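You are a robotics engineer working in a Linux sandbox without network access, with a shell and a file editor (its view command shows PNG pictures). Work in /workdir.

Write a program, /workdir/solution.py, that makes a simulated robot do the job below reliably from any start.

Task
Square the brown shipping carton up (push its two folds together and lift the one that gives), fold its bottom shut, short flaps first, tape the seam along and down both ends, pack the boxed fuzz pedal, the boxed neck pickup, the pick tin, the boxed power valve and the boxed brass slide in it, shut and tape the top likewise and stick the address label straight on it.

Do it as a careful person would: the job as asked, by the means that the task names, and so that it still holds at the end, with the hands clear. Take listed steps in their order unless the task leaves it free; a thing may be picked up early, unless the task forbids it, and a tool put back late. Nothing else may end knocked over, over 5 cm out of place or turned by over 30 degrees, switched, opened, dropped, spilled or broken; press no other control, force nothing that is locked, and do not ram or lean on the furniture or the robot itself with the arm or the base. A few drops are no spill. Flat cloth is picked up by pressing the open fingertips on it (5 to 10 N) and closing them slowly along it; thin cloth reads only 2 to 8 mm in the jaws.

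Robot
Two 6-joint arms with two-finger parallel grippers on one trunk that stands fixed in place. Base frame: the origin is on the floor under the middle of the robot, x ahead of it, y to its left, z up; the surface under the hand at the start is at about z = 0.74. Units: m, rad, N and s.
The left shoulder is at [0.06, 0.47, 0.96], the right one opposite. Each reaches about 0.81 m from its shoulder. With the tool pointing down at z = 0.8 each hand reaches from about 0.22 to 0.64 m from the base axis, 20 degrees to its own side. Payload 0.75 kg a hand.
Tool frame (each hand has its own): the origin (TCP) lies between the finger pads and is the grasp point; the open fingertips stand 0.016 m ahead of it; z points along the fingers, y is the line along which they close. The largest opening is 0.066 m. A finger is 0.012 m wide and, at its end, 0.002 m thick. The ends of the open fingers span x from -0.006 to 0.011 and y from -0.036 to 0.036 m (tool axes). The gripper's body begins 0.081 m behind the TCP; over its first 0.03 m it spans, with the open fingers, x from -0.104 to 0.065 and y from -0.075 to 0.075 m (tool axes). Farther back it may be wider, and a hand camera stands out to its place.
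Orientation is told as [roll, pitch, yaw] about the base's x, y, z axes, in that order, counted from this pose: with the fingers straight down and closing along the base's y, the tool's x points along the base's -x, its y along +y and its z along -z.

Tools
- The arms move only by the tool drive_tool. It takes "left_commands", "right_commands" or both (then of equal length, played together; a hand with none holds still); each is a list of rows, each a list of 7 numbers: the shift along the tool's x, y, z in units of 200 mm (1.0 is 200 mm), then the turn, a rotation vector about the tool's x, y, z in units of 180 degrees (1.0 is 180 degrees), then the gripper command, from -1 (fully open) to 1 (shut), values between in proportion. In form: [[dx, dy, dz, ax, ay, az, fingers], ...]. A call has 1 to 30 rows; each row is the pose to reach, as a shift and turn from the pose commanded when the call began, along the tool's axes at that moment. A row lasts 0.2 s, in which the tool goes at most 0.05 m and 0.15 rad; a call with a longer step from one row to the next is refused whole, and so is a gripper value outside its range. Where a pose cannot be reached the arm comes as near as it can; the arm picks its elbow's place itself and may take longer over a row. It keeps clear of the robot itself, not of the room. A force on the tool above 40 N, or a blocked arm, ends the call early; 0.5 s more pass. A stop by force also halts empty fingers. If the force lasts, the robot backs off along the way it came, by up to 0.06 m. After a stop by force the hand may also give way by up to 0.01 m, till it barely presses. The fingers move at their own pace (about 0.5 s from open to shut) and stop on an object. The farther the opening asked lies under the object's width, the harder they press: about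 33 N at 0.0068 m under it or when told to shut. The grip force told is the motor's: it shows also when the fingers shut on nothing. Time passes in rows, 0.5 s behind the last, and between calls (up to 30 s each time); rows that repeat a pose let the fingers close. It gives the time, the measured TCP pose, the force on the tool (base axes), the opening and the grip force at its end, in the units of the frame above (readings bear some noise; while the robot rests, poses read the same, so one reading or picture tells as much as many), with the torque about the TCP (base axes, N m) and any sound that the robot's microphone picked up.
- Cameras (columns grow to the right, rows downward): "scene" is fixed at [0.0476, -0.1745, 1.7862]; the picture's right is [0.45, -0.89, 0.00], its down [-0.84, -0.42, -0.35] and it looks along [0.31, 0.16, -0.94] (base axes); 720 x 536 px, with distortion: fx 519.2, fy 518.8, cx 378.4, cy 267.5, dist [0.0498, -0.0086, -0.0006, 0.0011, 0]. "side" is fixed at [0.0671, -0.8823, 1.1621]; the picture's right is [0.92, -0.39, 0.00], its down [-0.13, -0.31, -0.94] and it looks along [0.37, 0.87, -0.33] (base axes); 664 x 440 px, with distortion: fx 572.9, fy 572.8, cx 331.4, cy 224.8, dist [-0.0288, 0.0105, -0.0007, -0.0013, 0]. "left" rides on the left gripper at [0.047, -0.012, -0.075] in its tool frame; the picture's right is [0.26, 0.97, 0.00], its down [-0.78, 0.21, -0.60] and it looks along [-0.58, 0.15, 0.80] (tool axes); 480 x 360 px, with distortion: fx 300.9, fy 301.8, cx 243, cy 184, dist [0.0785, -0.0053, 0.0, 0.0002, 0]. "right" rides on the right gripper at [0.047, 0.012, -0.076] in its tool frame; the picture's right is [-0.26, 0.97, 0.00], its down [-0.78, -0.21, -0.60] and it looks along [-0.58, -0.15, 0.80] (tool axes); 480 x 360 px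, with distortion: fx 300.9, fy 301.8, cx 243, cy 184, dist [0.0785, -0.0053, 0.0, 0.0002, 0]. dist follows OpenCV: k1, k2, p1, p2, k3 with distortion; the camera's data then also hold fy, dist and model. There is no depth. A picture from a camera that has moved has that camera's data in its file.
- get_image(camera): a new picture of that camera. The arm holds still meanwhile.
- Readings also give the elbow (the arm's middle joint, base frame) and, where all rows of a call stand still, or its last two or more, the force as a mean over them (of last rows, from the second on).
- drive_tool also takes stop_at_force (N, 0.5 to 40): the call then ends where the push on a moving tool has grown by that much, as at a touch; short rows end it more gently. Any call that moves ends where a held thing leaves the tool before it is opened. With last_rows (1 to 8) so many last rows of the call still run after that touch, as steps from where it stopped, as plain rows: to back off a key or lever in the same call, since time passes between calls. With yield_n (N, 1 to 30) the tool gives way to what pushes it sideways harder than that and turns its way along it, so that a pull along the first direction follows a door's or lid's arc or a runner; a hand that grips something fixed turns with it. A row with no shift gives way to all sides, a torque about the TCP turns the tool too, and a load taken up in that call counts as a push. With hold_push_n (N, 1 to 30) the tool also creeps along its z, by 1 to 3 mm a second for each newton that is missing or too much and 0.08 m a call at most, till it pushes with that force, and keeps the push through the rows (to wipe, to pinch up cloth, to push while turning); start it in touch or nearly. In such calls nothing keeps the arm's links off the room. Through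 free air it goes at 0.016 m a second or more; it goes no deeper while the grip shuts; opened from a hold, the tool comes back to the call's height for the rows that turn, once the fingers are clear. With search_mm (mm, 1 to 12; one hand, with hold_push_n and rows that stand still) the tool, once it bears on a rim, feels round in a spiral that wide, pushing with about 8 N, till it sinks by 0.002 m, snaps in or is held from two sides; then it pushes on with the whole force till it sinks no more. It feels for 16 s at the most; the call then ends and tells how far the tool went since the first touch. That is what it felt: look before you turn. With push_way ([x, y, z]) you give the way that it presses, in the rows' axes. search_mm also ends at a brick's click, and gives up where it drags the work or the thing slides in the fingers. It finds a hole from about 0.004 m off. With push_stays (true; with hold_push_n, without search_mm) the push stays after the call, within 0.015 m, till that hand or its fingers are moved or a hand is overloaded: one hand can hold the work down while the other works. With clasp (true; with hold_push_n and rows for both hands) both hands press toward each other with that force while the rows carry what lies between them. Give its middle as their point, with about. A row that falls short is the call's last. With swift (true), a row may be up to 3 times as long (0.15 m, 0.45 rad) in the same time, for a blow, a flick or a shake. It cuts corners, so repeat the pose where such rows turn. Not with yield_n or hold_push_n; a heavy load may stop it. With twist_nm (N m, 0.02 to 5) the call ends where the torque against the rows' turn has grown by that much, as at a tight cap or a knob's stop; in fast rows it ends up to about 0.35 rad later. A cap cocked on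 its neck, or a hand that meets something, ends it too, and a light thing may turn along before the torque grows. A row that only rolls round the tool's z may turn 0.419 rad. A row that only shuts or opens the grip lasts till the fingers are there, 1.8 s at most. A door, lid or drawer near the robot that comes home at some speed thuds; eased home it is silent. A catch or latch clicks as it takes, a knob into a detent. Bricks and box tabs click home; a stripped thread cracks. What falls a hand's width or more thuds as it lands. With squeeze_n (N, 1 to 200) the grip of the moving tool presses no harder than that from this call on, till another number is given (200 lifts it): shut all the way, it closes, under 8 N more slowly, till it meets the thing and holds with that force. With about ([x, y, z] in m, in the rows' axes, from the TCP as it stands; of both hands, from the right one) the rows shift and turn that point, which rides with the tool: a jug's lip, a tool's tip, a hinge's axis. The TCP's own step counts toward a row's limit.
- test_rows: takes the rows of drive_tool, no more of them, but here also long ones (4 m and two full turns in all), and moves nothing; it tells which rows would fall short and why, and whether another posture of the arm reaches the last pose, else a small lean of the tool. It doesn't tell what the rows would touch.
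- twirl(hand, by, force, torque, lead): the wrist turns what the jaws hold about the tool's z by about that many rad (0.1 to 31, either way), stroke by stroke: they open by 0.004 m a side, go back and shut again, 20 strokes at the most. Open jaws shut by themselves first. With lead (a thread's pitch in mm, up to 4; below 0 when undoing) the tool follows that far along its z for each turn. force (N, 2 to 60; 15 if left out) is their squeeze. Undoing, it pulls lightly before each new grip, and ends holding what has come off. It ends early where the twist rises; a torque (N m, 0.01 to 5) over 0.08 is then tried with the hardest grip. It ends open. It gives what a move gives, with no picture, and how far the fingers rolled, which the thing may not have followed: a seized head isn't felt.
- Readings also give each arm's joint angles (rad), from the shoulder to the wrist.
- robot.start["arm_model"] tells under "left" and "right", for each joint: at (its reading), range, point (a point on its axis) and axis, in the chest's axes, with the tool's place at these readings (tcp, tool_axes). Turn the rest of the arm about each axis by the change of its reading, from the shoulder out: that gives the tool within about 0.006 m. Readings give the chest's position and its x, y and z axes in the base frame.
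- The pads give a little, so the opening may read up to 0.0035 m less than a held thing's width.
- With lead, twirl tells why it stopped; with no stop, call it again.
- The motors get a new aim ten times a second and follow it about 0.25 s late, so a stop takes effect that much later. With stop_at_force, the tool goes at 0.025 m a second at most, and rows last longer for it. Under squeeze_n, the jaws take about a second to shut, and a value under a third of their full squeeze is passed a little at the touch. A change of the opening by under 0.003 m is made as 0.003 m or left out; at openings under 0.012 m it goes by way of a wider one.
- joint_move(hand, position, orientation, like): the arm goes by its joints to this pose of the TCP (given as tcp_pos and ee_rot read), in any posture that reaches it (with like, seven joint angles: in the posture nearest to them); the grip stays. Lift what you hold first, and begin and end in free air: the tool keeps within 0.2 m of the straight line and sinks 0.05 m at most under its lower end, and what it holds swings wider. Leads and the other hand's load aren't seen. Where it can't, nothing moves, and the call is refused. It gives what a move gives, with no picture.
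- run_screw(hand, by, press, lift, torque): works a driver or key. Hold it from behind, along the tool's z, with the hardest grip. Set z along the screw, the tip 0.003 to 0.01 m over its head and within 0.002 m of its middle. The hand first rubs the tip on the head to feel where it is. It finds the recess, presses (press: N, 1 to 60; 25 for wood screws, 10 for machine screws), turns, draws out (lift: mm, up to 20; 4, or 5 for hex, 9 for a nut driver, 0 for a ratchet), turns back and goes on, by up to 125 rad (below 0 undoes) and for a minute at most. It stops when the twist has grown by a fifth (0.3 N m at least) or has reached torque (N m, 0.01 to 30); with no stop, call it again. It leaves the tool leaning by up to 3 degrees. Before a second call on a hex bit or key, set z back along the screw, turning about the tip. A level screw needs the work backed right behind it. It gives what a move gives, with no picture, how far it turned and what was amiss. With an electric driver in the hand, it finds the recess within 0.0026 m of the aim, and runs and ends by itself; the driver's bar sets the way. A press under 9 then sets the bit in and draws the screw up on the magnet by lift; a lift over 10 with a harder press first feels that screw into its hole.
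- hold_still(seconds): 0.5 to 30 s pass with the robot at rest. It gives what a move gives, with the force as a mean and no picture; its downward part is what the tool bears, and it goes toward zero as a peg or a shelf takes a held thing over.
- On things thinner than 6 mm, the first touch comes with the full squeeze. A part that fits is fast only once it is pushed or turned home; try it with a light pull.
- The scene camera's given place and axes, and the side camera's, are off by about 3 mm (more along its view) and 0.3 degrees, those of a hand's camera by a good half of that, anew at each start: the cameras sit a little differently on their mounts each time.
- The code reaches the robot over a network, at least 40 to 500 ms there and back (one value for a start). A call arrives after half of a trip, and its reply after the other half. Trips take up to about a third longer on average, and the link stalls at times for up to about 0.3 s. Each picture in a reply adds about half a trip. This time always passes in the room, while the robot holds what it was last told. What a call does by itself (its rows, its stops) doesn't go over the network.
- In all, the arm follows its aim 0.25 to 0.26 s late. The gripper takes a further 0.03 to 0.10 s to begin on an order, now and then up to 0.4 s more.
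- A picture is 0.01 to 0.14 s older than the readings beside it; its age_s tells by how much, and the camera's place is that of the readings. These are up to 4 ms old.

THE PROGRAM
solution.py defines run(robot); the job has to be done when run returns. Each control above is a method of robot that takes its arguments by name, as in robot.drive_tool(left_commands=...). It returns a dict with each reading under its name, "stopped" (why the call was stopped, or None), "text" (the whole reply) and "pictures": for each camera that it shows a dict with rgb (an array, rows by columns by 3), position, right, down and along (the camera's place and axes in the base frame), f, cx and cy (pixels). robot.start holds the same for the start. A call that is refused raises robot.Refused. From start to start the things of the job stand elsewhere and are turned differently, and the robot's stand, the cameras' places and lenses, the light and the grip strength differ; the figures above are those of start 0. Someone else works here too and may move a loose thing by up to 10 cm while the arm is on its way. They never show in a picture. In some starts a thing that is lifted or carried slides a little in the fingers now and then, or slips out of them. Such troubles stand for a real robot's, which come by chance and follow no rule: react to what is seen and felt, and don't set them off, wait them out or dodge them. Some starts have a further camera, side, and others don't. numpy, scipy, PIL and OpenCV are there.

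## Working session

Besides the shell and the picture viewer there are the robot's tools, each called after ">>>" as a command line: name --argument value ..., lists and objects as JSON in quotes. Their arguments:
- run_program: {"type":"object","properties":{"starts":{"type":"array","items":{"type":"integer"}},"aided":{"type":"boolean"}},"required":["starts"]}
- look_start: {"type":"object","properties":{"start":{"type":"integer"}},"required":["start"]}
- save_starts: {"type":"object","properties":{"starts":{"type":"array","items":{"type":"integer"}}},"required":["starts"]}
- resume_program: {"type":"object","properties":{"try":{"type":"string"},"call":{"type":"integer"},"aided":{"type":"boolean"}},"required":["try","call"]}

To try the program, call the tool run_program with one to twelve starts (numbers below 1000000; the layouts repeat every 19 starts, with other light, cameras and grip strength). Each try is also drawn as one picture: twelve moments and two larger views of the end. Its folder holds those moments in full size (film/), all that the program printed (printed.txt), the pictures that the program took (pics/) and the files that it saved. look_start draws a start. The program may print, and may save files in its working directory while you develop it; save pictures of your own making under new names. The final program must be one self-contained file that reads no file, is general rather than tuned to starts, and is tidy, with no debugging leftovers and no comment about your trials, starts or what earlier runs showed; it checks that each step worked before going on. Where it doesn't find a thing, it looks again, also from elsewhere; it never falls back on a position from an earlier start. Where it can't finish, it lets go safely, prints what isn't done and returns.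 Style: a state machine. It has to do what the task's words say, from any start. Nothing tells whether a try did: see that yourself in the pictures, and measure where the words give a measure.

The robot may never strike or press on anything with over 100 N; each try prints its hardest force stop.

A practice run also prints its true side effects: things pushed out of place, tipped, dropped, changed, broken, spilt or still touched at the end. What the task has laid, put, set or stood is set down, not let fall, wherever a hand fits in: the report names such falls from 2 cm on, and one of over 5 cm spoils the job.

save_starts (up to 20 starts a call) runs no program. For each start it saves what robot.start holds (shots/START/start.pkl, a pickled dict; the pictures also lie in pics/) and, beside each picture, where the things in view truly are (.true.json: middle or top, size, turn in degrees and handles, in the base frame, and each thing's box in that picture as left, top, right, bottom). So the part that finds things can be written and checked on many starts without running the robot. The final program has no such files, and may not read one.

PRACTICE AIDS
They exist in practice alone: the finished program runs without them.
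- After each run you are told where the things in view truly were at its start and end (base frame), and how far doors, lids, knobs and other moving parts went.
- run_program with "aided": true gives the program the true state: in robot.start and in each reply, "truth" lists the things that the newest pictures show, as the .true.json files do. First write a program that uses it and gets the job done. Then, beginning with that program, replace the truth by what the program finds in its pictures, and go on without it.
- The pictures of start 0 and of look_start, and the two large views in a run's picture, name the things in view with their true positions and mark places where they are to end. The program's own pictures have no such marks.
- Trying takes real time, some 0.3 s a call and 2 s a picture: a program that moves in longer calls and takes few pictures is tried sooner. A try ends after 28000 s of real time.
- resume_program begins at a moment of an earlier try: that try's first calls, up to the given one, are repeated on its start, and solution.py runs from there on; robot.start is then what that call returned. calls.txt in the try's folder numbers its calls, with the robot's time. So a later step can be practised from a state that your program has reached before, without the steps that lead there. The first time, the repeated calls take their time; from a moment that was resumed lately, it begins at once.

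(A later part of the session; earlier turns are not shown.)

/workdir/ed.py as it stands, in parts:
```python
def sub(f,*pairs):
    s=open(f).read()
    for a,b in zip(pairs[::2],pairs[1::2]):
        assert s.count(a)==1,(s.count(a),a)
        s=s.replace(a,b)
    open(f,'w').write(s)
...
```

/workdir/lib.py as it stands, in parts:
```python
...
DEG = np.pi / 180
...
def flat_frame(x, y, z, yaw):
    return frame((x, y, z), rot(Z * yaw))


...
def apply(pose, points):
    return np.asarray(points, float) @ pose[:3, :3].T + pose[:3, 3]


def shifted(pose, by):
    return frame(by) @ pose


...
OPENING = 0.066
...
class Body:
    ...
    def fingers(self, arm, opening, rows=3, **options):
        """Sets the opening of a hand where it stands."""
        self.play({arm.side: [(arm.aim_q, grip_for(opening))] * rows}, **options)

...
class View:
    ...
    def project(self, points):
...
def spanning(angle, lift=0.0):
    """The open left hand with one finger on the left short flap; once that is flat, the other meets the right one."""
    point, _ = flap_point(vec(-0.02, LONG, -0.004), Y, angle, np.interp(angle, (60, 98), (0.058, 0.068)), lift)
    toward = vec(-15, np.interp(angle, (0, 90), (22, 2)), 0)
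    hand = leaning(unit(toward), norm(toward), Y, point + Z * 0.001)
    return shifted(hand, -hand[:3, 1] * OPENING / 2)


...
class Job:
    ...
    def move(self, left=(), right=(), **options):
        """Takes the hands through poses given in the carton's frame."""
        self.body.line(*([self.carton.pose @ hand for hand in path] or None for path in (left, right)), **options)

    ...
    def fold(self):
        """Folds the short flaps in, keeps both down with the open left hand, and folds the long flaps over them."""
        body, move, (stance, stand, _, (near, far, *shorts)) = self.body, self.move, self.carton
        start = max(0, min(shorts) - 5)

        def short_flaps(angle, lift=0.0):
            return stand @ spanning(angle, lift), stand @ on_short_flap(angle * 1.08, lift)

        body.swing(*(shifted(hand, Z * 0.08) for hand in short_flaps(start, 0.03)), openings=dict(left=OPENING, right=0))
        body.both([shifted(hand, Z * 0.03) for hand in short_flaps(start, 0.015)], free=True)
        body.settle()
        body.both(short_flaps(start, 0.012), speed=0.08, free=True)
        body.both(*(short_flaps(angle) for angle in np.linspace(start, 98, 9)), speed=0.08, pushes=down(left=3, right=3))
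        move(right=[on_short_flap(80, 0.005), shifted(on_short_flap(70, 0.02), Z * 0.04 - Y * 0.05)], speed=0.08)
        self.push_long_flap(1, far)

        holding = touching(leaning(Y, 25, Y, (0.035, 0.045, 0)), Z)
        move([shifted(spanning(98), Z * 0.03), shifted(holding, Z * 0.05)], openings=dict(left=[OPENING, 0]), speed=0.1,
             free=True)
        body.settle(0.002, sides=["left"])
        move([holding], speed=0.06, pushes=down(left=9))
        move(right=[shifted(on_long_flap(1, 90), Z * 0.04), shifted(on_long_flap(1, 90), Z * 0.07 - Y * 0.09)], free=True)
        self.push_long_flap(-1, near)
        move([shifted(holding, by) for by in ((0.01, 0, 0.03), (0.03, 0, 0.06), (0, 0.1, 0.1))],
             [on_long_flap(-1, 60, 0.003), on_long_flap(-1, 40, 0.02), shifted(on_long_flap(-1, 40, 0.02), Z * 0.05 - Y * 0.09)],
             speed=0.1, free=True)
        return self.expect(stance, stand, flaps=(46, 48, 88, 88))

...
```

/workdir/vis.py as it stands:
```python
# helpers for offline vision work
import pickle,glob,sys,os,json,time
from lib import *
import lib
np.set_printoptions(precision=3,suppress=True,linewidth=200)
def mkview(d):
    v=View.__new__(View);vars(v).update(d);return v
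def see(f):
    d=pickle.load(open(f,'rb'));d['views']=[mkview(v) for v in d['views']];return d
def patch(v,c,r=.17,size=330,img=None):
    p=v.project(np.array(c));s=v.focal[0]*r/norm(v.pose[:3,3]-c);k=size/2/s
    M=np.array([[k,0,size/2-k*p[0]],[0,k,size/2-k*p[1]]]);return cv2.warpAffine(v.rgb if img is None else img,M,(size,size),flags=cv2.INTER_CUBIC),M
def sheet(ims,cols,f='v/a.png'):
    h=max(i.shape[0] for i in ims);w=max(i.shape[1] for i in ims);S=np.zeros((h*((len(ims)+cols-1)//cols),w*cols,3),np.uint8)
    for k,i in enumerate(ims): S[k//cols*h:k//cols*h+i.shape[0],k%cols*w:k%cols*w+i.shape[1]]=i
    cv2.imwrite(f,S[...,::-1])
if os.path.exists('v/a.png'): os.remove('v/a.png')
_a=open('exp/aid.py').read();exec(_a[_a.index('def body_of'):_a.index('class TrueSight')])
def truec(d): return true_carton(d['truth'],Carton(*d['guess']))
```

```bash
cd /workdir && cat dry.py; cat vl.sh; cat build.py; cat ed.py; cat lg.sh sm.sh
```

```text
# dry.py [starts...] : run solution.py (aid build) against an ideal kinematic robot and report clearances
import pickle,sys,io,contextlib,traceback,os,collections
import numpy as np
from scipy.spatial.transform import Rotation
os.environ['DRY']='1';src=open('solution.py').read().replace('trail = rubbing *','trail = 0 *');LAY=pickle.load(open('layouts.pkl','rb'));os.chdir('v')
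LIM=float(os.environ.get('LIM',.006))
def boxpts(x,y,z,n=(3,3,2)): return np.array(np.meshgrid(*[np.linspace(*r,k) for r,k in zip((x,y,z),n)])).reshape(3,-1).T
def hand(g):
    P={}
    P['finger']=np.array([(sx*w,s*(g/2+t*k),-b) for b,w,t in((-.016,.006,.002),(-.003,.0095,.006),(.01,.013,.01),(.035,.021,.02),(.05,.025,.023),(.078,.025,.023)) for s in(1,-1) for sx in(1,0,-1) for k in(0,1)])
    P['rail']=boxpts((-.017,.017),(-.075,.075),(-.1,-.078),(2,11,2))
    P['d405']=boxpts((-.115,-.05),(-.03,.03),(-.135,-.095),(4,3,2));P['cam']=boxpts((.045,.065),(-.025,.025),(-.095,-.072),(2,3,2))
    P['wrist']=boxpts((-.035,.035),(-.035,.035),(-.23,-.1),(2,2,5));return P
def sdbox(p,c,h):
    d=np.abs(p-c)-h;return np.linalg.norm(np.maximum(d,0),axis=1)+np.minimum(d.max(1),0)
def sdcyl(p,c,r,h):
    d=np.c_[np.linalg.norm(p[:,:2]-c[:2],axis=1)-r,np.abs(p[:,2]-c[2])-h];return np.linalg.norm(np.maximum(d,0),axis=1)+np.minimum(d.max(1),0)
A=np.array;SEEN=set()
def one(start):
    ns={};exec(compile(src,'solution.py','exec'),ns);F=ns['flat_frame'];ap=ns['apply'];inv=ns['inv'];DEG=ns['DEG']
    st=pickle.load(open('../shots/%s/start.pkl'%start,'rb'));L=LAY[int(start)]
    T=A(L['order tray']['centre'][:2]) if 'order tray' in L else A(L['address label']['centre'][:2])+(.068,.722)
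    g=L.get('red tape gun');G=F(*g['centre'][:2],.769,g['yaw']*DEG) if g else F(T[0]+.01,T[1]-.57,.769,4*DEG)
    goods={n:F(T[0]+x,T[1]+y,.744+ns['GOODS'][n][2],w*DEG) for n,x,y,w in(('pedal',.085,.035,-88),('pickup',.002,.04,-93),('tin',-.08,.05,-85),('valve',.065,-.063,1),('slide',-.065,-.052,-4))}
    card=F(T[0]+.2775,T[1]-.295,.74,-14.4*DEG)@ns['frame'](axes=ns['rot'](A([0,27.5*DEG,0])))
    gunpts=np.r_[[(.038+.054*np.cos(a),.011+.054*np.sin(a),z) for a in np.arange(0,6.28,.4) for z in(-.028,.028)],[(.1415+.011*np.cos(a),-.049+.011*np.sin(a),z) for a in np.arange(0,6.28,.8) for z in(-.026,.026)],boxpts((-.153,-.025),(-.029,-.007),(-.012,.012),(5,2,2))]
    def gunsd(p):
        p=ap(inv(G),p);return np.minimum.reduce([sdcyl(p,A([.038,.011,0]),.054,.029),sdcyl(p,A([.1415,-.049,0]),.012,.028),sdbox(p,A([-.089,-.018,0]),A([.064,.011,.012])),sdbox(p,A([.06,-.025,0]),A([.075,.02,.029]))])
    obst={'table':lambda p:sdbox(p,A([T[0]+.31,0,.64]),A([.5,2,.1])),'platform':lambda p:sdbox(p,A([-.12,0,.745]),A([.3,.8,.1])),'tray':lambda p:sdbox(p,A([*T,.746]),A([.135,.11,.006])),
          'feeder':lambda p:sdbox(p,A([T[0]-.03,T[1]-.722,.777]),A([.059,.06,.0375])),'card':lambda p:sdbox(ap(inv(card),p),A([.01,0,.15]),A([.01,.212,.15]))}
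    worst={}
    class Dry:
        long_flaps=(0,0)
        def __init__(s,b): pass
        def tray(s,*a): return F(*T,.74,0)
        def carton(s,e,last):
            c=L.get('brown shipping carton')
            if last is None and c: return ns['Carton']('tube',F(*c['centre'][:2],.74,(c['yaw']+90)*DEG)@ns['frame']((0,-.07,0)),2)
            if os.environ.get('RACK') and e.stance=='bottom' and last.stance=='tube': return e._replace(rack=78,pose=e.pose@F(.01,0,0,.2))
            if os.environ.get('RACK') and e.stance=='tube' and e.rack>70 and last.rack<10: return e._replace(rack=50,pose=e.pose@F(.0,0.03,0,.1))
            if os.environ.get('RACK') and e.flaps[0]==46 and last.flaps[0]<=0: return e._replace(flaps=(24,0,87,78))
            return e
        def gun(s,*a): return G
        def good(s,n,*a): return goods[n]
        def held_label(s,g): return g
        def roller(s,*a): return 0
        def label(s,*a): return F(T[0]-.068,T[1]-.722,.815,0)
    ns['TrueSight']=Dry;ns['calibrate']=lambda b,v:{'left':999,'right':999,'scene':999};ns['TRUE']=1;ns['STIFFNESS']*=1000
    class Fake:
        Refused=ValueError
        def __init__(s):
            s.arms={k:ns['Arm'](st,k) for k in ns['SIDES']};s.t=0;s.g={k:.066 for k in s.arms};s.calls=0;s.state=''
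            if ns.get('STATE'):
                import zlib,base64;d=pickle.loads(zlib.decompress(base64.b64decode(ns['STATE'])))['arms']
                for k,a in s.arms.items(): a.q=d[k]['q'];s.g[k]=d[k]['opening'];a.offset=d[k]['offset']
            s.start={**st,**s.reply()}
        def reply(s):
            r={'stopped':None,'time_s':round(s.t,1),'text':'','heard':'rip snap'}
            for k,a in s.arms.items():
                P=a.forward(a.q);r[k+'_tcp_pos']=P[:3,3];r[k+'_ee_rot']=Rotation.from_matrix(P[:3,:3]@np.diag([-1.,1,-1])).as_euler('xyz')
                r[k+'_joint angles']=np.insert(a.q,2,0);r[k+'_ft_force']=np.zeros(3);r[k+'_finger_gap']=s.g[k];r[k+'_grasp_force']=0;r[k+'_ft_torque']=np.zeros(3)
            return r
        def note(s,key,d):
            fr=[x for x in traceback.extract_stack() if x.filename=='solution.py' and x.name not in('f','play','line','both','swing','settle','fingers','move','roll','lay','bear','press','hover')][-1]
            key=(s.state+('T' if s.job.carton and s.job.carton.stance=='top' else ''),)+key
            if d<worst.get(key,(9,))[0]: worst[key]=(d,fr.lineno)
        def check(s):
            job=s.job;H={k:{n:ap(a.forward(a.q+a.offset),p) for n,p in hand(s.g[k]).items()} for k,a in s.arms.items()};O=dict(obst)
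            held=job.right.weight>3
            if held: H['right']['gun']=ap(s.arms['right'].forward(s.arms['right'].q+s.arms['right'].offset)@inv(ns['GUN_GRIP']),gunpts)
            else: O['gun']=gunsd
            for n in job.to_pack: O[n]=lambda p,n=n:sdbox(ap(inv(goods[n]),p),A([0,0,-ns['GOODS'][n][2]/2]),A(ns['GOODS'][n])/2)
            if job.carton is not None and job.carton.pose[2,3]>.8 and s.state in('fold','tape','label'):
                C=job.carton.pose;O['carton']=lambda p:sdbox(ap(inv(C),p),A([0,0,-.1]),A([.074,.104,.1]))
            for k in H:
                for n,p in H[k].items():
                    for o,sd in O.items():
                        if n=='finger' and(o in('table','carton') or o=='gun' and s.state=='tape' or s.state=='pack' and o in('tray',*job.to_pack[:1])): continue
                        d=sd(p).min()
                        if d<LIM-.009*(n=='gun' and o=='table')-.004*(o=='carton')-.005*(o=='carton' and n=='gun')-.004*(o=='tray' and n=='finger'): s.note((k[0],n,o),d)
            a,b=(np.vstack(list(H[k].values())) for k in H)
            if np.linalg.norm(a.mean(0)-b.mean(0))<.4:
                d=np.linalg.norm(a[:,None]-b[None],axis=2).min()
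                if d<LIM+.012: s.note(('hands',),d-.012)
        def drive_tool(s,left_commands=None,right_commands=None,**o):
            s.calls+=1;P={k:a.forward(a.q) for k,a in s.arms.items()};rows={k:r for k,r in(('left',left_commands),('right',right_commands)) if r};n=len(list(rows.values())[0])
            for i in range(n):
                for k in rows:
                    a=s.arms[k];r=rows[k][i];q,e=a.solve(P[k]@ns['frame'](A(r[:3])*.2,ns['rot'](A(r[3:6])*np.pi)),a.q);j=abs(q-a.q).max();a.q=q;s.g[k]=(1-r[6])*.033
                    if s.state=='pack' and k=='left' and r[6]==1: s.g[k]=ns['GOODS'][s.job.to_pack[0]][1]
                    if k=='right' and s.state=='tape' and r[6]==1: s.g[k]=.022
                    if abs(q[4])<.3 and not any(x.name=='swing' for x in traceback.extract_stack()): s.note((k[0],'q4'),abs(q[4])/DEG/1e3)
                    sl=a.slack(q+a.offset)
                    if sl<.02 and s.state!='survey': s.note((k[0],'slack',str((q/DEG).round().astype(int)[2:]) if 0 else ''),sl)
                s.check()
            s.t+=n*.2+.7;return s.reply()
        def get_image(s,camera): s.sz=0;return {'pictures':{camera:st['pictures'].get(camera,st['pictures']['scene'])},'truth':[]}
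        def test_rows(s,**k): return {'text':''}
        def hold_still(s,seconds): return s.reply()
    f=Fake()
    try:
        with contextlib.redirect_stdout(io.StringIO()): ns['run'](f)
        print('start',start,T,'dry ok: %.0f s, %d calls'%(f.t,f.calls))
    except Exception:
        print('start',start,T,f.state,''.join([l for l in traceback.format_exc().splitlines(True) if '^^' not in l and '~~' not in l][-7:]),{k:(a.q*57.3).round() for k,a in f.arms.items()})
    by=collections.defaultdict(list)
    for k,(d,l) in worst.items(): by[k[0]].append('%s %.0f@%d'%('-'.join(k[1:]),d*1e3,l));SEEN.add(l)
    for k,v in by.items(): print('   ',k,'; '.join(v))
for s in sys.argv[1:] or['11']: one(s)
if os.environ.get('SRC','1')=='1':
    for l in sorted(SEEN): print(l,src.split('\n')[l-1].strip()[:90])
sed -e 's/  */ /g' -e 's/\([^0-9]\)0\./\1./g' -e 's/ \(back\|front\|left\|right\)B=\(89\|90\)//g' -e 's/ \(back\|right\)W=[0-9]*//g' -e 's/\[ /[/g' -e 's/^ *[0-9]* [0-9.]* //' runs/${1/:/_start}/log.txt | cut -c1-140 | sed -n "${2:-1},${3:-999}p"
# build.py            -> final solution.py
# build.py aid [exp/x.py] [st=run/prefix] [FROM=.. UNTIL=.. TRUE=0]
import sys,glob,base64,zlib,pickle,os
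s=''.join(open(f).read() for f in sorted(glob.glob('src/*.py')))
open('lib.py','w').write(s)
if len(sys.argv)>1:
    s+='\n'+open('exp/aid.py').read()
    for a in sys.argv[2:]:
        if a.startswith('st='):
            r,n=a[3:].split('/');f=sorted(glob.glob('runs/%s/st_*%s*.pkl'%(r.replace(':','_start') if ':' in r else r+'*',n)))[0];d=pickle.load(open(f,'rb'))
            s+='\nSTATE=%r\n'%base64.b64encode(zlib.compress(open(f,'rb').read()))
            calls=[l.split() for l in open(os.path.dirname(f)+'/calls.txt')]
            print(f,'-> resume',os.path.basename(os.path.dirname(f)),'call',[c[0] for c in calls if abs(float(c[1])-d['t'])<.051 and c[3]!='get_image'])
        elif '=' in a:
            k,v=a.split('=');s+='\n%s=%r\n'%(k,int(v) if v.isdigit() else v)
        else: s+='\n'+open(a).read()
open('solution.py','w').write(s)
def sub(f,*pairs):
    s=open(f).read()
    for a,b in zip(pairs[::2],pairs[1::2]):
        assert s.count(a)==1,(s.count(a),a)
        s=s.replace(a,b)
    open(f,'w').write(s)
J='src/h_job.py';P='src/g_poses.py';B='src/b_arm.py';S='src/f_sight.py';AID='exp/aid.py'
# lg.sh run:start state occurrence [from to]
awk -v s="$2" -v n="${3:-1}" '/^==/{on=0; if($2==s && ++c==n) on=1} on' runs/${1/:/_start}/log.txt | sed -e 's/  */ /g' -e 's/0\.\([0-9]\)/.\1/g' -e 's/\[ /[/g' -e 's/ \]/]/g' -e 's/^ //' -e 's/the commanded pose.*//' | cut -d' ' -f1,3- | sed -n "${4:-1},${5:-999}p" | cut -c1-150
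for d in runs/$1*; do echo "## $d"; grep -h "^==\|  carton\|heldgun\|TROUBLE\|TOO\|MOVED" $d/log.txt | grep -v "== inspect" | sed -e "s/{'name.*'centre'//" -e "s/'size.*'yaw'//" -e "s/'foot_top.*}//" -e 's/ off.*//' -e 's/  */ /g' -e 's/0\.\([0-9]\)/.\1/g' -e 's/\. / /g' -e 's/ carton//' -e 's/\[ *-*0 -*0 -*0 -*0\.\]//' -e 's/\[0 0 0 0\]//'| awk '/^==/{printf "\n%s:",$2;next}{printf "%s",$0}' | tail -n ${2:-40} | cut -c1-230 | paste -sd'|' ; done
```

```bash
cd /workdir && python3 - <<'E'
from ed import *
sub(J,'''        move([shifted(spanning(98), Z * 0.03), shifted(holding, Z * 0.05)], openings=dict(left=[OPENING, 0]), speed=0.1,
             free=True)
''','''        move([shifted(spanning(98), (0, 0.01, 0.03)), shifted(holding, (-0.03, 0.02, 0.06)), shifted(holding, Z * 0.04)],
             openings=dict(left=[OPENING, 0, 0]), speed=0.1, free=True)
''')
E
python3 build.py aid st=090:29/6610_fold_short FROM=fold VERB="fold push_long_flap" UNTIL="turn_to_tape tape fold true_up" && SRC=0 python3 dry.py 10
```

```text
runs/090_start29/st_06610_fold_short.pkl -> resume 090_start29 call ['468']
start 10 [0.43  0.372] dry ok: 45 s, 23 calls
    foldT hands 3@976
```

>>> resume_program --try "090_start29" --call 468 --aided true

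```text
start 29: the program ran to its end; ended at 713 s after 72 calls; force stops 0; side effects: none; picture: runs/091_start29/film.png
truly, at the start (base frame, m): brown shipping carton middle [0.418, 0.097, 0.742], turned -91.0 degrees; boxed fuzz pedal middle [0.515, 0.407, 0.768], turned -88.0 degrees; brown shipping carton inside top [0.374, 0.097, 0.813], turned -91.0 degrees; boxed neck pickup middle [0.432, 0.412, 0.759], turned -93.0 degrees; pick tin middle [0.35, 0.422, 0.754], turned -85.0 degrees; boxed power valve middle [0.495, 0.309, 0.762], turned 1.0 degrees; boxed brass slide middle [0.365, 0.32, 0.759], turned -4.0 degrees; address label middle [0.362, -0.35, 0.815], turned -90.0 degrees; brown shipping carton back bottom flap middle [0.331, -0.042, 0.751], turned to 0.0 degrees (shut 90.0, open 0.0); brown shipping carton back wall middle [0.417, -0.043, 0.751], turned to 178.0 degrees (shut 90.0, open 0.0); brown shipping carton right bottom flap middle [0.334, -0.072, 0.744], turned to -0.0 degrees (shut 90.0, open 0.0); brown shipping carton right wall middle [0.417, -0.073, 0.744], turned to 2.0 degrees (shut 90.0, open 0.0); order tray middle [0.43, 0.372, 0.746], turned -90.0 degrees; brown shipping carton front bottom flap middle [0.332, 0.098, 0.742], turned to 0.0 degrees (shut 90.0, open 0.0); brown shipping carton back top flap middle [0.503, -0.044, 0.751], turned to 0.0 degrees (shut 90.0, open 0.0); brown shipping carton left bottom flap middle [0.336, 0.128, 0.748], turned to 0.0 degrees (shut 90.0, open 0.0)
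truly, at the end (base frame, m): brown shipping carton middle [0.427, 0.049, 0.792], turned -96.0 degrees; boxed fuzz pedal middle [0.384, 0.075, 0.771], turned -92.0 degrees; boxed neck pickup middle [0.332, 0.095, 0.762], turned -97.0 degrees; pick tin middle [0.384, 0.072, 0.804], turned -97.0 degrees; boxed power valve middle [0.332, 0.097, 0.795], turned -97.0 degrees; address label middle [0.362, -0.35, 0.815], turned -90.0 degrees; brown shipping carton right top flap middle [0.347, -0.012, 0.84], turned to 88.5 degrees (shut 90.0, open 0.0); brown shipping carton left top flap middle [0.364, 0.12, 0.84], turned to 88.7 degrees (shut 90.0, open 0.0); brown shipping carton right wall middle [0.344, -0.047, 0.792], turned to 87.3 degrees (shut 90.0, open 0.0); brown shipping carton back top flap middle [0.309, 0.056, 0.868], turned to 45.0 degrees (shut 90.0, open 0.0); brown shipping carton left wall middle [0.366, 0.155, 0.792], turned to 87.3 degrees (shut 90.0, open 0.0); brown shipping carton front top flap middle [0.399, 0.052, 0.865], turned to 52.6 degrees (shut 90.0, open 0.0); red tape gun middle [0.442, -0.201, 0.769], turned -1.0 degrees; label feeder middle [0.4, -0.35, 0.777], turned -90.0 degrees; order tray middle [0.43, 0.372, 0.746], turned -90.0 degrees; brown shipping carton right bottom flap middle [0.347, -0.012, 0.745], turned to 89.7 degrees (shut 90.0, open 0.0)
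truly, parts that move: brown shipping carton back bottom flap turns from 90 (shut) to 0 (open) degrees: 0 at the start, -0.4 to 90.3 on the way, 90 at the end; brown shipping carton back wall turns from 90 (shut) to 0 (open) degrees: 178 at the start, 45 to 178 on the way, 92.7 at the end; brown shipping carton right bottom flap turns from 90 (shut) to 0 (open) degrees: -0 at the start, -0 to 115.3 on the way, 89.7 at the end; brown shipping carton right wall turns from 90 (shut) to 0 (open) degrees: 2 at the start, 2 to 135 on the way, 87.3 at the end; brown shipping carton front bottom flap turns from 90 (shut) to 0 (open) degrees: 0 at the start, 0 to 90.3 on the way, 90.2 at the end; brown shipping carton back top flap turns from 90 (shut) to 0 (open) degrees: 0 at the start, -64.2 to 90.3 on the way, 45 at the end; brown shipping carton left bottom flap turns from 90 (shut) to 0 (open) degrees: 0 at the start, 0 to 118.5 on the way, 89.7 at the end; brown shipping carton left wall turns from 90 (shut) to 0 (open) degrees: 2 at the start, 2 to 135 on the way, 87.3 at the end
```

```bash
cd /workdir && bash vl.sh 091:29; python3 build.py aid st=090:29/1186_fold_short FROM=fold VERB="fold push_long_flap" UNTIL="turn_to_tape tape fold true_up"
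```

```text
== fold 661.0
fold:990 | l[.342 .161 .99 ] e[0 -1 0] F[0 -1 2] g.0660 | r[.358 -.083 .977] e[-1 0 1] F[0 -2 1] g.0000 
fold:991 | l[.341 .148 .941] e[1 1 0] F[0 -1 1] g.0660 | r[.362 -.067 .928] e[1 1 2] F[1 1 2] g.0000 
 #4 backT=-30 frontT=-36 leftT=1 leftW=87 | [.426, .053, .792] -96.0 90
fold:992 | l[.341 .148 .94 ] e[1 0 -1] F[1 -1 2] g.0660 | r[.362 -.068 .927] e[1 0 1] F[0 0 2] g.0000 
fold:992 | l[.339 .149 .94 ] e[-1 1 -1] F[2 0 -3] g.0660 | r[.361 -.068 .926] e[0 0 0] F[1 1 0] g.0000 
fold:992 | l[.34 .146 .941] e[0 -1 1] F[-2 1 -1] g.0660 
fold:993 | l[.338 .145 .912] e[-1 1 1] F[0 -1 2] g.0660 | r[.361 -.065 .897] e[-1 0 1] F[1 0 2] g.0000 
 #10 backT=-30 frontT=-36 leftT=1 leftW=87 | [.426, .053, .792] -96.0 90
fold:994 | l[.339 .065 .832] e[5 4 -2] F[-2 6 3] g.0660 | r[.374 -.005 .836] e[7 -1 1] F[2 3 5] g.0000 
 #13 backT=-30 frontT=-36 leftT=101 leftW=87 rightT=99 | [.426, .052, .792] -96.0 90
fold:995 | r[.361 -.061 .916] e[-1 0 -2] F[3 5 -1] g.0000 
 #16 backT=-30 frontT=-36 leftT=101 leftW=87 rightT=94 | [.426, .052, .792] -96.0 90
push_long_flap:971 | r[.475 .006 .915] e[-2 2 -5] F[-5 -5 0] g.0000 
 #19 backT=-30 frontT=-36 leftT=101 leftW=87 rightT=94 | [.426, .052, .792] -96.0 90
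push_long_flap:972 | r[.479 .003 .918] e[1 -1 -2] F[1 2 -2] g.0000 
push_long_flap:972 | r[.479 .002 .92 ] e[2 -1 0] F[8 5 0] g.0000 
push_long_flap:972 | r[.478 .003 .92 ] e[0 -1 0] F[5 3 -1] g.0000 
push_long_flap:973 | r[.48 .005 .879] e[2 1 4] F[1 1 4] g.0000 
 #25 backT=-30 frontT=-36 leftT=101 leftW=87 rightT=94 | [.426, .052, .792] -96.0 90
push_long_flap:976 | r[.41 .014 .901] e[-8 4 -1] F[7 4 -1] g.0000 
 #28 backT=-30 frontT=16 leftT=101 leftW=87 rightT=94 | [.426, .051, .792] -96.0 90
push_long_flap:976 | r[.388 .015 .892] e[-6 3 -1] F[9 5 1] g.0000 
 #31 backT=-30 frontT=35 leftT=101 leftW=87 rightT=94 | [.426, .051, .792] -96.0 90
push_long_flap:976 | r[.374 .015 .876] e[-4 1 0] F[4 2 4] g.0000 
 #34 backT=-30 frontT=57 leftT=101 leftW=87 rightT=94 | [.426, .051, .792] -96.0 90
push_long_flap:976 | r[.367 .015 .845] e[-3 -1 -3] F[-2 -3 10] g.0000 
 #37 backT=-30 frontT=91 leftT=101 leftW=87 rightT=94 | [.426, .051, .792] -96.0 90
fold:999 | l[.393 .099 .884] e[0 1 -1] F[-4 4 0] g.0351 
 #40 backT=-30 frontT=90 leftT=90 leftW=87 rightT=90 | [.426, .051, .792] -96.0 90
fold:1002 | l[.392 .104 .847] e[-1 6 2] F[-9 11 24] g.0111 
 #43 backT=-30 frontT=90 leftT=90 leftW=87 rightT=90 | [.426, .051, .792] -96.0 90
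fold:1003 | r[.359 -.072 .922] e[-1 2 2] F[4 5 0] g.0000 
 #46 backT=-30 frontT=90 leftT=90 leftW=87 rightT=90 | [.426, .051, .792] -96.0 90
push_long_flap:971 | r[.227 .028 .923] e[0 -2 -3] F[-1 -6 0] g.0000 
 #49 backT=-30 frontT=90 leftT=90 leftW=87 rightT=90 | [.426, .05, .792] -96.0 90
push_long_flap:972 | r[.225 .031 .926] e[-2 1 0] F[-3 -5 0] g.0000 
push_long_flap:973 | r[.226 .032 .887] e[0 2 6] F[-3 -1 8] g.0000 
 #53 backT=-30 frontT=90 leftT=90 leftW=87 rightT=90 | [.426, .05, .792] -96.0 90
push_long_flap:976 | r[.288 .021 .899] e[6 -4 -2] F[-5 -3 1] g.0000 
 #56 backT=18 frontT=90 leftT=90 leftW=87 rightT=90 | [.427, .049, .792] -96.0 90
push_long_flap:976 | r[.308 .018 .889] e[3 -4 -3] F[-8 -4 4] g.0000 
 #59 backT=38 frontT=90 leftT=90 leftW=87 rightT=90 | [.427, .049, .792] -96.0 90
push_long_flap:976 | r[.324 .018 .872] e[2 -2 -4] F[-6 -4 6] g.0000 
 #62 backT=61 frontT=90 leftT=90 leftW=87 rightT=90 | [.427, .049, .792] -96.0 90
push_long_flap:976 | r[.331 .018 .845] e[1 -1 -3] F[1 0 12] g.0000 
 #65 backT=90 frontT=90 leftT=90 leftW=87 rightT=90 | [.427, .049, .792] -96.0 90
fold:1005 | l[.405 .196 .946] e[1 -2 1] F[5 -3 0] g.0000 | r[.284 -.067 .949] e[-1 -1 -4] F[2 4 -1] g.0000 
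 #68 backT=45 frontT=53 leftT=89 leftW=87 rightT=88 | [.427, .049, .792] -96.0 90
== inspect 706.6
watch:740 | l[.332 .315 1.075] e[-2 1 0] F[3 -2 1] g.0660 | r[.305 -.194 1.078] e[-1 -2 0] F[0 2 -1] g.0660 
 carton top [.355 .053] -6 93 [45. 53. 89. 88.] off [.001 -.004] 90
runs/090_start29/st_01186_fold_short.pkl -> resume 090_start29 call ['89']
```

```bash
cd /workdir && python3 - <<'E'
from ed import *
sub(J,'''             openings=dict(left=[OPENING, 0, 0]), speed=0.1, free=True)
''','''             openings=dict(left=[OPENING, 0, 0]), speed=0.1, free=True, squeeze_n=200)
        body.fingers(self.left, 0, rows=2)
''')
E
python3 build.py aid st=090:29/1186_fold_short FROM=fold VERB="fold push_long_flap" UNTIL="turn_to_tape tape fold true_up"
```

```text
runs/090_start29/st_01186_fold_short.pkl -> resume 090_start29 call ['89']
```

>>> resume_program --try "090_start29" --call 89 --aided true

```text
start 29: the program ran to its end; ended at 168 s after 73 calls; force stops 0; side effects: none; picture: runs/092_start29/film.png
truly, at the start (base frame, m): brown shipping carton middle [0.418, 0.097, 0.742], turned -91.0 degrees; boxed fuzz pedal middle [0.515, 0.407, 0.768], turned -88.0 degrees; brown shipping carton inside top [0.374, 0.097, 0.813], turned -91.0 degrees; boxed neck pickup middle [0.432, 0.412, 0.759], turned -93.0 degrees; pick tin middle [0.35, 0.422, 0.754], turned -85.0 degrees; boxed power valve middle [0.495, 0.309, 0.762], turned 1.0 degrees; boxed brass slide middle [0.365, 0.32, 0.759], turned -4.0 degrees; address label middle [0.362, -0.35, 0.815], turned -90.0 degrees; brown shipping carton back bottom flap middle [0.331, -0.042, 0.751], turned to 0.0 degrees (shut 90.0, open 0.0); brown shipping carton back wall middle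 [0.417, -0.043, 0.751], turned to 178.0 degrees (shut 90.0, open 0.0); brown shipping carton right bottom flap middle [0.334, -0.072, 0.744], turned to -0.0 degrees (shut 90.0, open 0.0); brown shipping carton right wall middle [0.417, -0.073, 0.744], turned to 2.0 degrees (shut 90.0, open 0.0); order tray middle [0.43, 0.372, 0.746], turned -90.0 degrees; brown shipping carton front bottom flap middle [0.332, 0.098, 0.742], turned to 0.0 degrees (shut 90.0, open 0.0); brown shipping carton back top flap middle [0.503, -0.044, 0.751], turned to 0.0 degrees (shut 90.0, open 0.0); brown shipping carton left bottom flap middle [0.336, 0.128, 0.748], turned to 0.0 degrees (shut 90.0, open 0.0)
truly, at the end (base frame, m): brown shipping carton middle [0.312, -0.003, 0.861], turned -89.0 degrees; boxed fuzz pedal middle [0.515, 0.407, 0.768], turned -88.0 degrees; brown shipping carton inside top [0.384, -0.002, 0.906], turned -89.0 degrees; boxed neck pickup middle [0.432, 0.412, 0.759], turned -93.0 degrees; pick tin middle [0.35, 0.422, 0.754], turned -85.0 degrees; boxed power valve middle [0.495, 0.309, 0.762], turned 1.0 degrees; boxed brass slide middle [0.365, 0.32, 0.759], turned -4.0 degrees; address label middle [0.362, -0.35, 0.815], turned -90.0 degrees; brown shipping carton right bottom flap middle [0.385, -0.07, 0.91], turned to 87.8 degrees (shut 90.0, open 0.0); brown shipping carton left bottom flap middle [0.383, 0.063, 0.91], turned to 87.3 degrees (shut 90.0, open 0.0); brown shipping carton right wall middle [0.385, -0.105, 0.861], turned to 88.7 degrees (shut 90.0, open 0.0); brown shipping carton left wall middle [0.383, 0.098, 0.861], turned to 88.7 degrees (shut 90.0, open 0.0); brown shipping carton front bottom flap middle [0.337, -0.002, 0.938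], turned to 44.0 degrees (shut 90.0, open 0.0); brown shipping carton back bottom flap middle [0.428, -0.005, 0.934], turned to 52.0 degrees (shut 90.0, open 0.0); label feeder middle [0.4, -0.35, 0.777], turned -90.0 degrees; brown shipping carton right top flap middle [0.385, -0.105, 0.779], turned to -0.0 degrees (shut 90.0, open 0.0)
truly, parts that move: brown shipping carton back bottom flap turns from 90 (shut) to 0 (open) degrees: 0 at the start, 0 to 90.7 on the way, 52 at the end; brown shipping carton back wall turns from 90 (shut) to 0 (open) degrees: 178 at the start, 45 to 178 on the way, 91.3 at the end; brown shipping carton right bottom flap turns from 90 (shut) to 0 (open) degrees: -0 at the start, -0 to 103.3 on the way, 87.8 at the end; brown shipping carton right wall turns from 90 (shut) to 0 (open) degrees: 2 at the start, 2 to 135 on the way, 88.7 at the end; brown shipping carton front bottom flap turns from 90 (shut) to 0 (open) degrees: 0 at the start, 0 to 90.3 on the way, 44 at the end; brown shipping carton back top flap turns from 90 (shut) to 0 (open) degrees: 0 at the start, 0 to 2.6 on the way, 2.6 at the end; brown shipping carton left bottom flap turns from 90 (shut) to 0 (open) degrees: 0 at the start, 0 to 106.2 on the way, 87.3 at the end; brown shipping carton left wall turns from 90 (shut) to 0 (open) degrees: 2 at the start, 2 to 135 on the way, 88.7 at the end
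```

```bash
cd /workdir && bash vl.sh 092:29 | grep -v "^fold:99[0-3]\|971\|972"
```

```text
== fold 118.6
 #4 leftW=89 | [.307, .007, .861] -93.0 90
 #8 leftW=89 | [.307, .007, .861] -93.0 90
fold:994 | l[.362 .007 .896] e[3 2 -6] F[-2 7 3] g.0660 | r[.398 -.059 .903] e[3 -1 0] F[1 2 5] g.0000 
 #11 leftB=106 leftW=89 rightB=103 | [.313, .0, .861] -88.0 90
fold:995 | r[.392 -.114 .986] e[-1 1 0] F[4 4 0] g.0000 
 #14 frontT=2 leftB=105 leftW=89 rightB=98 | [.313, .0, .861] -88.0 90
 #17 frontT=2 leftB=105 leftW=89 rightB=98 | [.313, .0, .861] -88.0 90
push_long_flap:973 | r[.471 -.042 .97 ] e[3 1 0] F[2 2 3] g.0000 
 #21 frontT=2 leftB=105 leftW=89 rightB=97 | [.313, .0, .861] -88.0 90
push_long_flap:976 | r[.448 -.043 .973] e[3 -2 4] F[9 2 3] g.0000 
 #24 backB=12 frontT=2 leftB=106 leftW=89 rightB=98 | [.309, -.002, .861] -89.0 88
push_long_flap:976 | r[.426 -.043 .963] e[5 -3 2] F[9 1 3] g.0000 
 #27 backB=31 frontT=5 leftB=106 leftW=89 rightB=98 | [.307, -.002, .861] -89.0 89
push_long_flap:976 | r[.411 -.042 .948] e[6 -3 4] F[7 1 5] g.0000 
 #30 backB=52 frontT=6 leftB=105 leftW=89 rightB=98 | [.307, -.002, .861] -89.0 90
push_long_flap:976 | r[.401 -.041 .915] e[5 -3 -1] F[1 -1 12] g.0000 
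 #33 backB=91 frontT=6 leftB=105 leftW=89 rightB=98 | [.308, -.002, .861] -89.0 90
fold:999 | l[.415 .046 .95 ] e[-1 0 -3] F[-5 5 -1] g.0000 
 #36 leftW=89 | [.308, -.002, .861] -89.0 90
fold:1001 | l[.417 .045 .951] e[1 -1 -2] F[-2 1 0] g.0000 
 #39 leftW=89 | [.308, -.002, .861] -89.0 90
fold:1002 | l[.418 .046 .951] e[1 0 -2] F[6 -5 0] g.0000 
fold:1002 | l[.417 .045 .953] e[0 0 0] F[4 -3 -1] g.0000 
fold:1003 | l[.415 .048 .914] e[-1 3 1] F[-3 7 18] g.0000 
 #44 leftW=89 | [.309, -.002, .861] -89.0 90
fold:1004 | r[.392 -.127 .989] e[0 2 2] F[4 3 -1] g.0000 
 #47 leftW=89 | [.311, -.002, .861] -89.0 90
 #50 backT=2 leftW=89 | [.311, -.002, .861] -89.0 90
 #54 backT=3 leftW=89 | [.311, -.002, .861] -89.0 90
push_long_flap:976 | r[.311 -.035 .97 ] e[2 -1 1] F[-6 -4 0] g.0000 
 #57 frontB=8 leftW=89 | [.312, -.002, .861] -89.0 90
push_long_flap:976 | r[.333 -.035 .965] e[1 0 4] F[-7 -1 4] g.0000 
 #60 frontB=27 leftW=89 | [.313, -.002, .861] -89.0 90
push_long_flap:976 | r[.348 -.034 .948] e[0 2 4] F[-5 -2 7] g.0000 
 #63 frontB=49 leftW=89 | [.314, -.002, .861] -89.0 90
push_long_flap:976 | r[.356 -.034 .915] e[0 3 -1] F[2 3 9] g.0000 
 #66 leftW=89 | [.313, -.002, .861] -89.0 90
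fold:1006 | l[.421 .144 1.014] e[0 -1 1] F[5 -3 1] g.0000 | r[.315 -.123 1.021] e[-1 2 0] F[4 4 1] g.0000 
 #69 backB=52 frontB=44 leftB=87 leftW=89 rightB=88 | [.312, -.003, .861] -89.0 90
== inspect 161.4
watch:740 | l[.356 .257 1.091] e[-2 1 1] F[3 -3 2] g.0657 | r[.329 -.247 1.093] e[-2 -2 2] F[-1 0 -2] g.0660 
 carton bottom [.384 -.003] 1 89 [44. 52. 87. 88.] off [.005 -.005] 90
```

```bash
cd /workdir; cp -r src old/src_092; for s in 19 22 29; do echo "### $s"; bash lg.sh 090:$s label 1 | head -24; done; grep -h TROUBLE runs/090_start*/log.txt | cut -c1-260
```

```text
### 19
== 994.3
633 label:1249 | r[.231 -.462 .87] e[3 6 2] F[2 0 2] g.0659 
636 label:1252 | r[.229 -.428 .821] e[1 0 3] F[-4 -8 23] g.0338 
637 label:1253 | r[.229 -.428 .821] e[1 0 3] F[-3 -6 29] g.0328 
638 label:1253 | r[.229 -.428 .821] e[2 0 3] F[-3 -8 32] g.0328 
639 label:1253 | r[.229 -.429 .82] e[2 -1 3] F[-4 -9 38] g.0320 
640 label:1254 | r[.228 -.428 .822] e[1 -21 4] F[-1 0 5] g.0349 stopped in row 2 (right hand): the force on the tool passed its limit at 42 N (the rea
TROUBLE in row 2 (right hand): the force on the tool passed its limit at 42 N (the readings are from after the stop); 
@ backB=90 backT=90 backW=92 frontT=90 leftB=90 leftT=90 leftW=88 rightT=90 | [.41, .067, .792] -26.0 90
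### 22
== 861.7
579 label:1249 | r[.327 -.464 .868] e[-1 4 1] F[0 0 1] g.0660 
582 label:1252 | r[.327 -.426 .823] e[0 2 6] F[-5 -6 22] g.0340 
583 label:1253 | r[.327 -.426 .823] e[0 2 5] F[-10 -6 27] g.0335 
584 label:1253 | r[.327 -.427 .823] e[0 1 5] F[-13 -3 33] g.0325 
585 label:1253 | r[.326 -.426 .824] e[-1 2 6] F[-2 1 4] g.0355 stopped in row 1 (right hand): the force on the tool passed its limit at 42 N (the read
TROUBLE in row 1 (right hand): the force on the tool passed its limit at 42 N (the readings are from after the stop); 
@ backB=90 backT=90 backW=92 frontT=90 leftT=90 leftW=88 rightT=90 rightW=88 | [.417, .066, .792] -26.0 90
### 29
== 959.1
674 label:1249 | r[.326 -.413 .866] e[-1 5 -2] F[1 1 1] g.0660 
677 label:1252 | r[.327 -.376 .819] e[0 2 1] F[1 0 1] g.0360 
678 label:1253 | r[.328 -.378 .818] e[1 0 0] F[-3 1 1] g.0360 
679 label:1253 | r[.327 -.377 .817] e[0 1 0] F[4 0 -3] g.0360 
680 label:1253 | r[.326 -.377 .817] e[-1 1 0] F[3 0 -3] g.0360 
681 label:1254 | r[.326 -.359 .818] e[-1 -3 0] F[1 -3 -1] g.0360 
682 label:1255 | r[.327 -.359 .828] e[-1 0 1] F[-1 1 -4] g.0204 
683 label:1257 | r[.327 -.364 .826] e[-1 0 2] F[-2 0 1] g.0000 
684 label:1258 | r[.325 -.353 .944] e[-3 -1 0] F[0 0 -3] g.0000 
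685 label:1262 | r[.333 -.038 .885] e[-1 -5 -3] F[-1 -3 2] g.0000 
686 label:1264 | r[.336 -.035 .885] e[2 -2 -3] F[-1 -2 2] g.0000 
687 label:1264 | r[.335 -.033 .886] e[0 0 -2] F[-2 -1 -4] g.0000 
688 label:1264 | r[.336 -.034 .888] e[1 0 0] F[3 3 -4] g.0000 
held 'address label', 'centre': [.378, -.041, .88], 'size': [.06, .09, .0], 'yaw': -116.0, 'tilt': 18, 'foot_top_z': [.867, .894]} [.008 -0. -.002] 2.
691 label:1272 | l[.382 .034 .966] e[-2 -2 -2] F[-4 4 -2] g.0399 
TROUBLE right hand cannot reach along its way [('label', 1273), ('line', 359)]
@ backB=90 backT=90 backW=92 frontT=90 leftT=90 leftW=88 rightT=90 rightW=88 | [.419, .06, .792] -28.0 90
agreed 2118, 'right': 1758, 'scene': 634} [-.926 -.246 .203 1.365 1.728 2.345] [1.352 .618 -1.085 -3.127 1.13 2.668]
TROUBLE the carton does not open [('square', 874)]
TROUBLE stopped in row 2 (right hand): the force on the tool passed its limit at 42 N (the readings are from after the stop); the commanded pose is now the measured one [('label', 1254), ('line', 361)]
TROUBLE stopped in row 1 (right hand): the force on the tool passed its limit at 47 N (the readings are from after the stop); the commanded pose is now the measured one [('label', 1253), ('settle', 327)]
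TROUBLE the right hand cannot reach along its way [('label', 1273), ('line', 359)]
TROUBLE stopped in row 1 (right hand): the force on the tool passed its limit at 42 N (the readings are from after the stop); the commanded pose is now the measured one [('label', 1253), ('settle', 327)]
TROUBLE stopped in row 1 (right hand): the force on the tool passed its limit at 40 N (the readings are from after the stop); the commanded pose is now the measured one [('label', 1253), ('settle', 327)]
TROUBLE stopped in row 1 (right hand): the force on the tool passed its limit at 43 N (the readings are from after the stop); the commanded pose is now the measured one [('label', 1253), ('settle', 327)]
TROUBLE stopped in row 1 (right hand): the force on the tool passed its limit at 47 N (the readings are from after the stop); the commanded pose is now the measured one [('label', 1253), ('settle', 327)]
TROUBLE left hand out of reach, approached as far as the arm can [('inspect', 766), ('watch', 743)]
TROUBLE left hand out of reach, approached as far as the arm can [('inspect', 766), ('watch', 743)]
TROUBLE stopped in row 3 (left hand): the held thing left the tool; the commanded pose is now the measured one [('pack', 1218), ('line', 361)]
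TROUBLE the tape gun's handle is not in the grip [('tape', 1101), ('take_gun', 1065)]
TROUBLE left hand out of reach, approached as far as the arm can [('inspect', 766), ('watch', 743)]
TROUBLE the tin is not in the grip [('pack', 1216)]
TROUBLE the right hand cannot reach along its way [('label', 1273), ('line', 359)]
TROUBLE right hand out of reach, approached as far as the arm can [('inspect', 766), ('watch', 743)]
TROUBLE right hand out of reach, approached as far as the arm can [('inspect', 766), ('watch', 743)]
TROUBLE right hand out of reach, approached as far as the arm can [('set_upright', 934), ('tip_over', 904)]
TROUBLE stopped in row 5 (right hand): the force on the tool passed its limit at 40 N (the readings are from after the stop); the commanded pose is now the measured one [('fold_short', 1005), ('move', 968)]
TROUBLE the tape does not take [('tape', 1164), ('lay', 1142)]
TROUBLE stopped in row 3 (left hand): the force on the tool passed its limit at 47 N (the readings are from after the stop); the commanded pose is now the measured one [('pack', 1212), ('line', 361)]
TROUBLE stopped in row 3 (left hand): the force on the tool passed its limit at 45 N (the readings are from after the stop); the commanded pose is now the measured one [('pack', 1212), ('line', 361)]
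TROUBLE stopped in row 3 (left hand): the force on the tool passed its limit at 47 N (the readings are from after the stop); the commanded pose is now the measured one [('pack', 1214), ('fingers', 401)]
TROUBLE stopped in row 1 (left hand): the force on the tool passed its limit at 43 N (the readings are from after the stop); the commanded pose is now the measured one [('pack', 1213), ('settle', 327)]
TROUBLE stopped in row 1 (left hand): the force on the tool passed its limit at 41 N (the readings are from after the stop); the commanded pose is now the measured one [('pack', 1213), ('settle', 327)]
TROUBLE stopped in row 1 (left hand): the force on the tool passed its limit at 44 N (the readings are from after the stop); the commanded pose is now the measured one [('pack', 1213), ('settle', 327)]
```

```bash
cd /workdir && ls runs/090_start19/see*label* runs/090_start22/see*label* runs/090_start29/see*label* runs/090_start29/see*held*; python3 - <<'E'
from vis import *
ims=[]
for f in ['runs/090_start19','runs/090_start22','runs/090_start29']:
    fs=sorted(glob.glob(f+'/see*label*'))
    d=see(fs[1]); o=d['truth'].get('address label'); print(o, d['truth'].get('label feeder'))
    v=d['views'][1]; im=v.rgb.copy()
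    if o:
        L=flat_frame(*o['centre'],(o['yaw']+90)*DEG)
        p=v.project(apply(L,[(-.045,-.03,0),(.045,-.03,0),(.045,.03,0),(-.045,.03,0)]))
        cv2.polylines(im,[(p*16).astype(np.int32)],True,(255,0,0),1,cv2.LINE_AA,4)
    ims.append(im)
sheet(ims,3)
E
```

```text
runs/090_start19/see_09943_label.pkl
runs/090_start19/see_09996_label.pkl
runs/090_start19/see_10211_label.pkl
runs/090_start19/see_10265_label.pkl
runs/090_start19/see_10463_label.pkl
runs/090_start19/see_10517_label.pkl
runs/090_start22/see_08617_label.pkl
runs/090_start22/see_08663_label.pkl
runs/090_start22/see_08857_label.pkl
runs/090_start22/see_08902_label.pkl
runs/090_start22/see_09095_label.pkl
runs/090_start22/see_09141_label.pkl
runs/090_start22/see_09339_label.pkl
runs/090_start22/see_09385_label.pkl
runs/090_start29/see_09591_label.pkl
runs/090_start29/see_09631_label.pkl
runs/090_start29/see_09798_held.pkl
{'name': 'address label', 'centre': [0.262, -0.4, 0.815], 'size': [0.06, 0.09, 0.0], 'yaw': -90.0, 'tilt': 0, 'foot_top_z': [0.814, 0.816]} {'name': 'label feeder', 'centre': [0.3, -0.4, 0.777], 'size': [0.12, 0.118, 0.075], 'yaw': -90.0, 'tilt': 0, 'foot_top_z': [0.74, 0.815]}
{'name': 'address label', 'centre': [0.362, -0.4, 0.815], 'size': [0.06, 0.09, 0.0], 'yaw': -90.0, 'tilt': 0, 'foot_top_z': [0.814, 0.816]} {'name': 'label feeder', 'centre': [0.4, -0.4, 0.777], 'size': [0.12, 0.118, 0.075], 'yaw': -90.0, 'tilt': 0, 'foot_top_z': [0.74, 0.815]}
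{'name': 'address label', 'centre': [0.362, -0.35, 0.815], 'size': [0.06, 0.09, 0.0], 'yaw': -90.0, 'tilt': 0, 'foot_top_z': [0.814, 0.816]} {'name': 'label feeder', 'centre': [0.4, -0.35, 0.777], 'size': [0.12, 0.118, 0.075], 'yaw': -90.0, 'tilt': 0, 'foot_top_z': [0.74, 0.815]}
```

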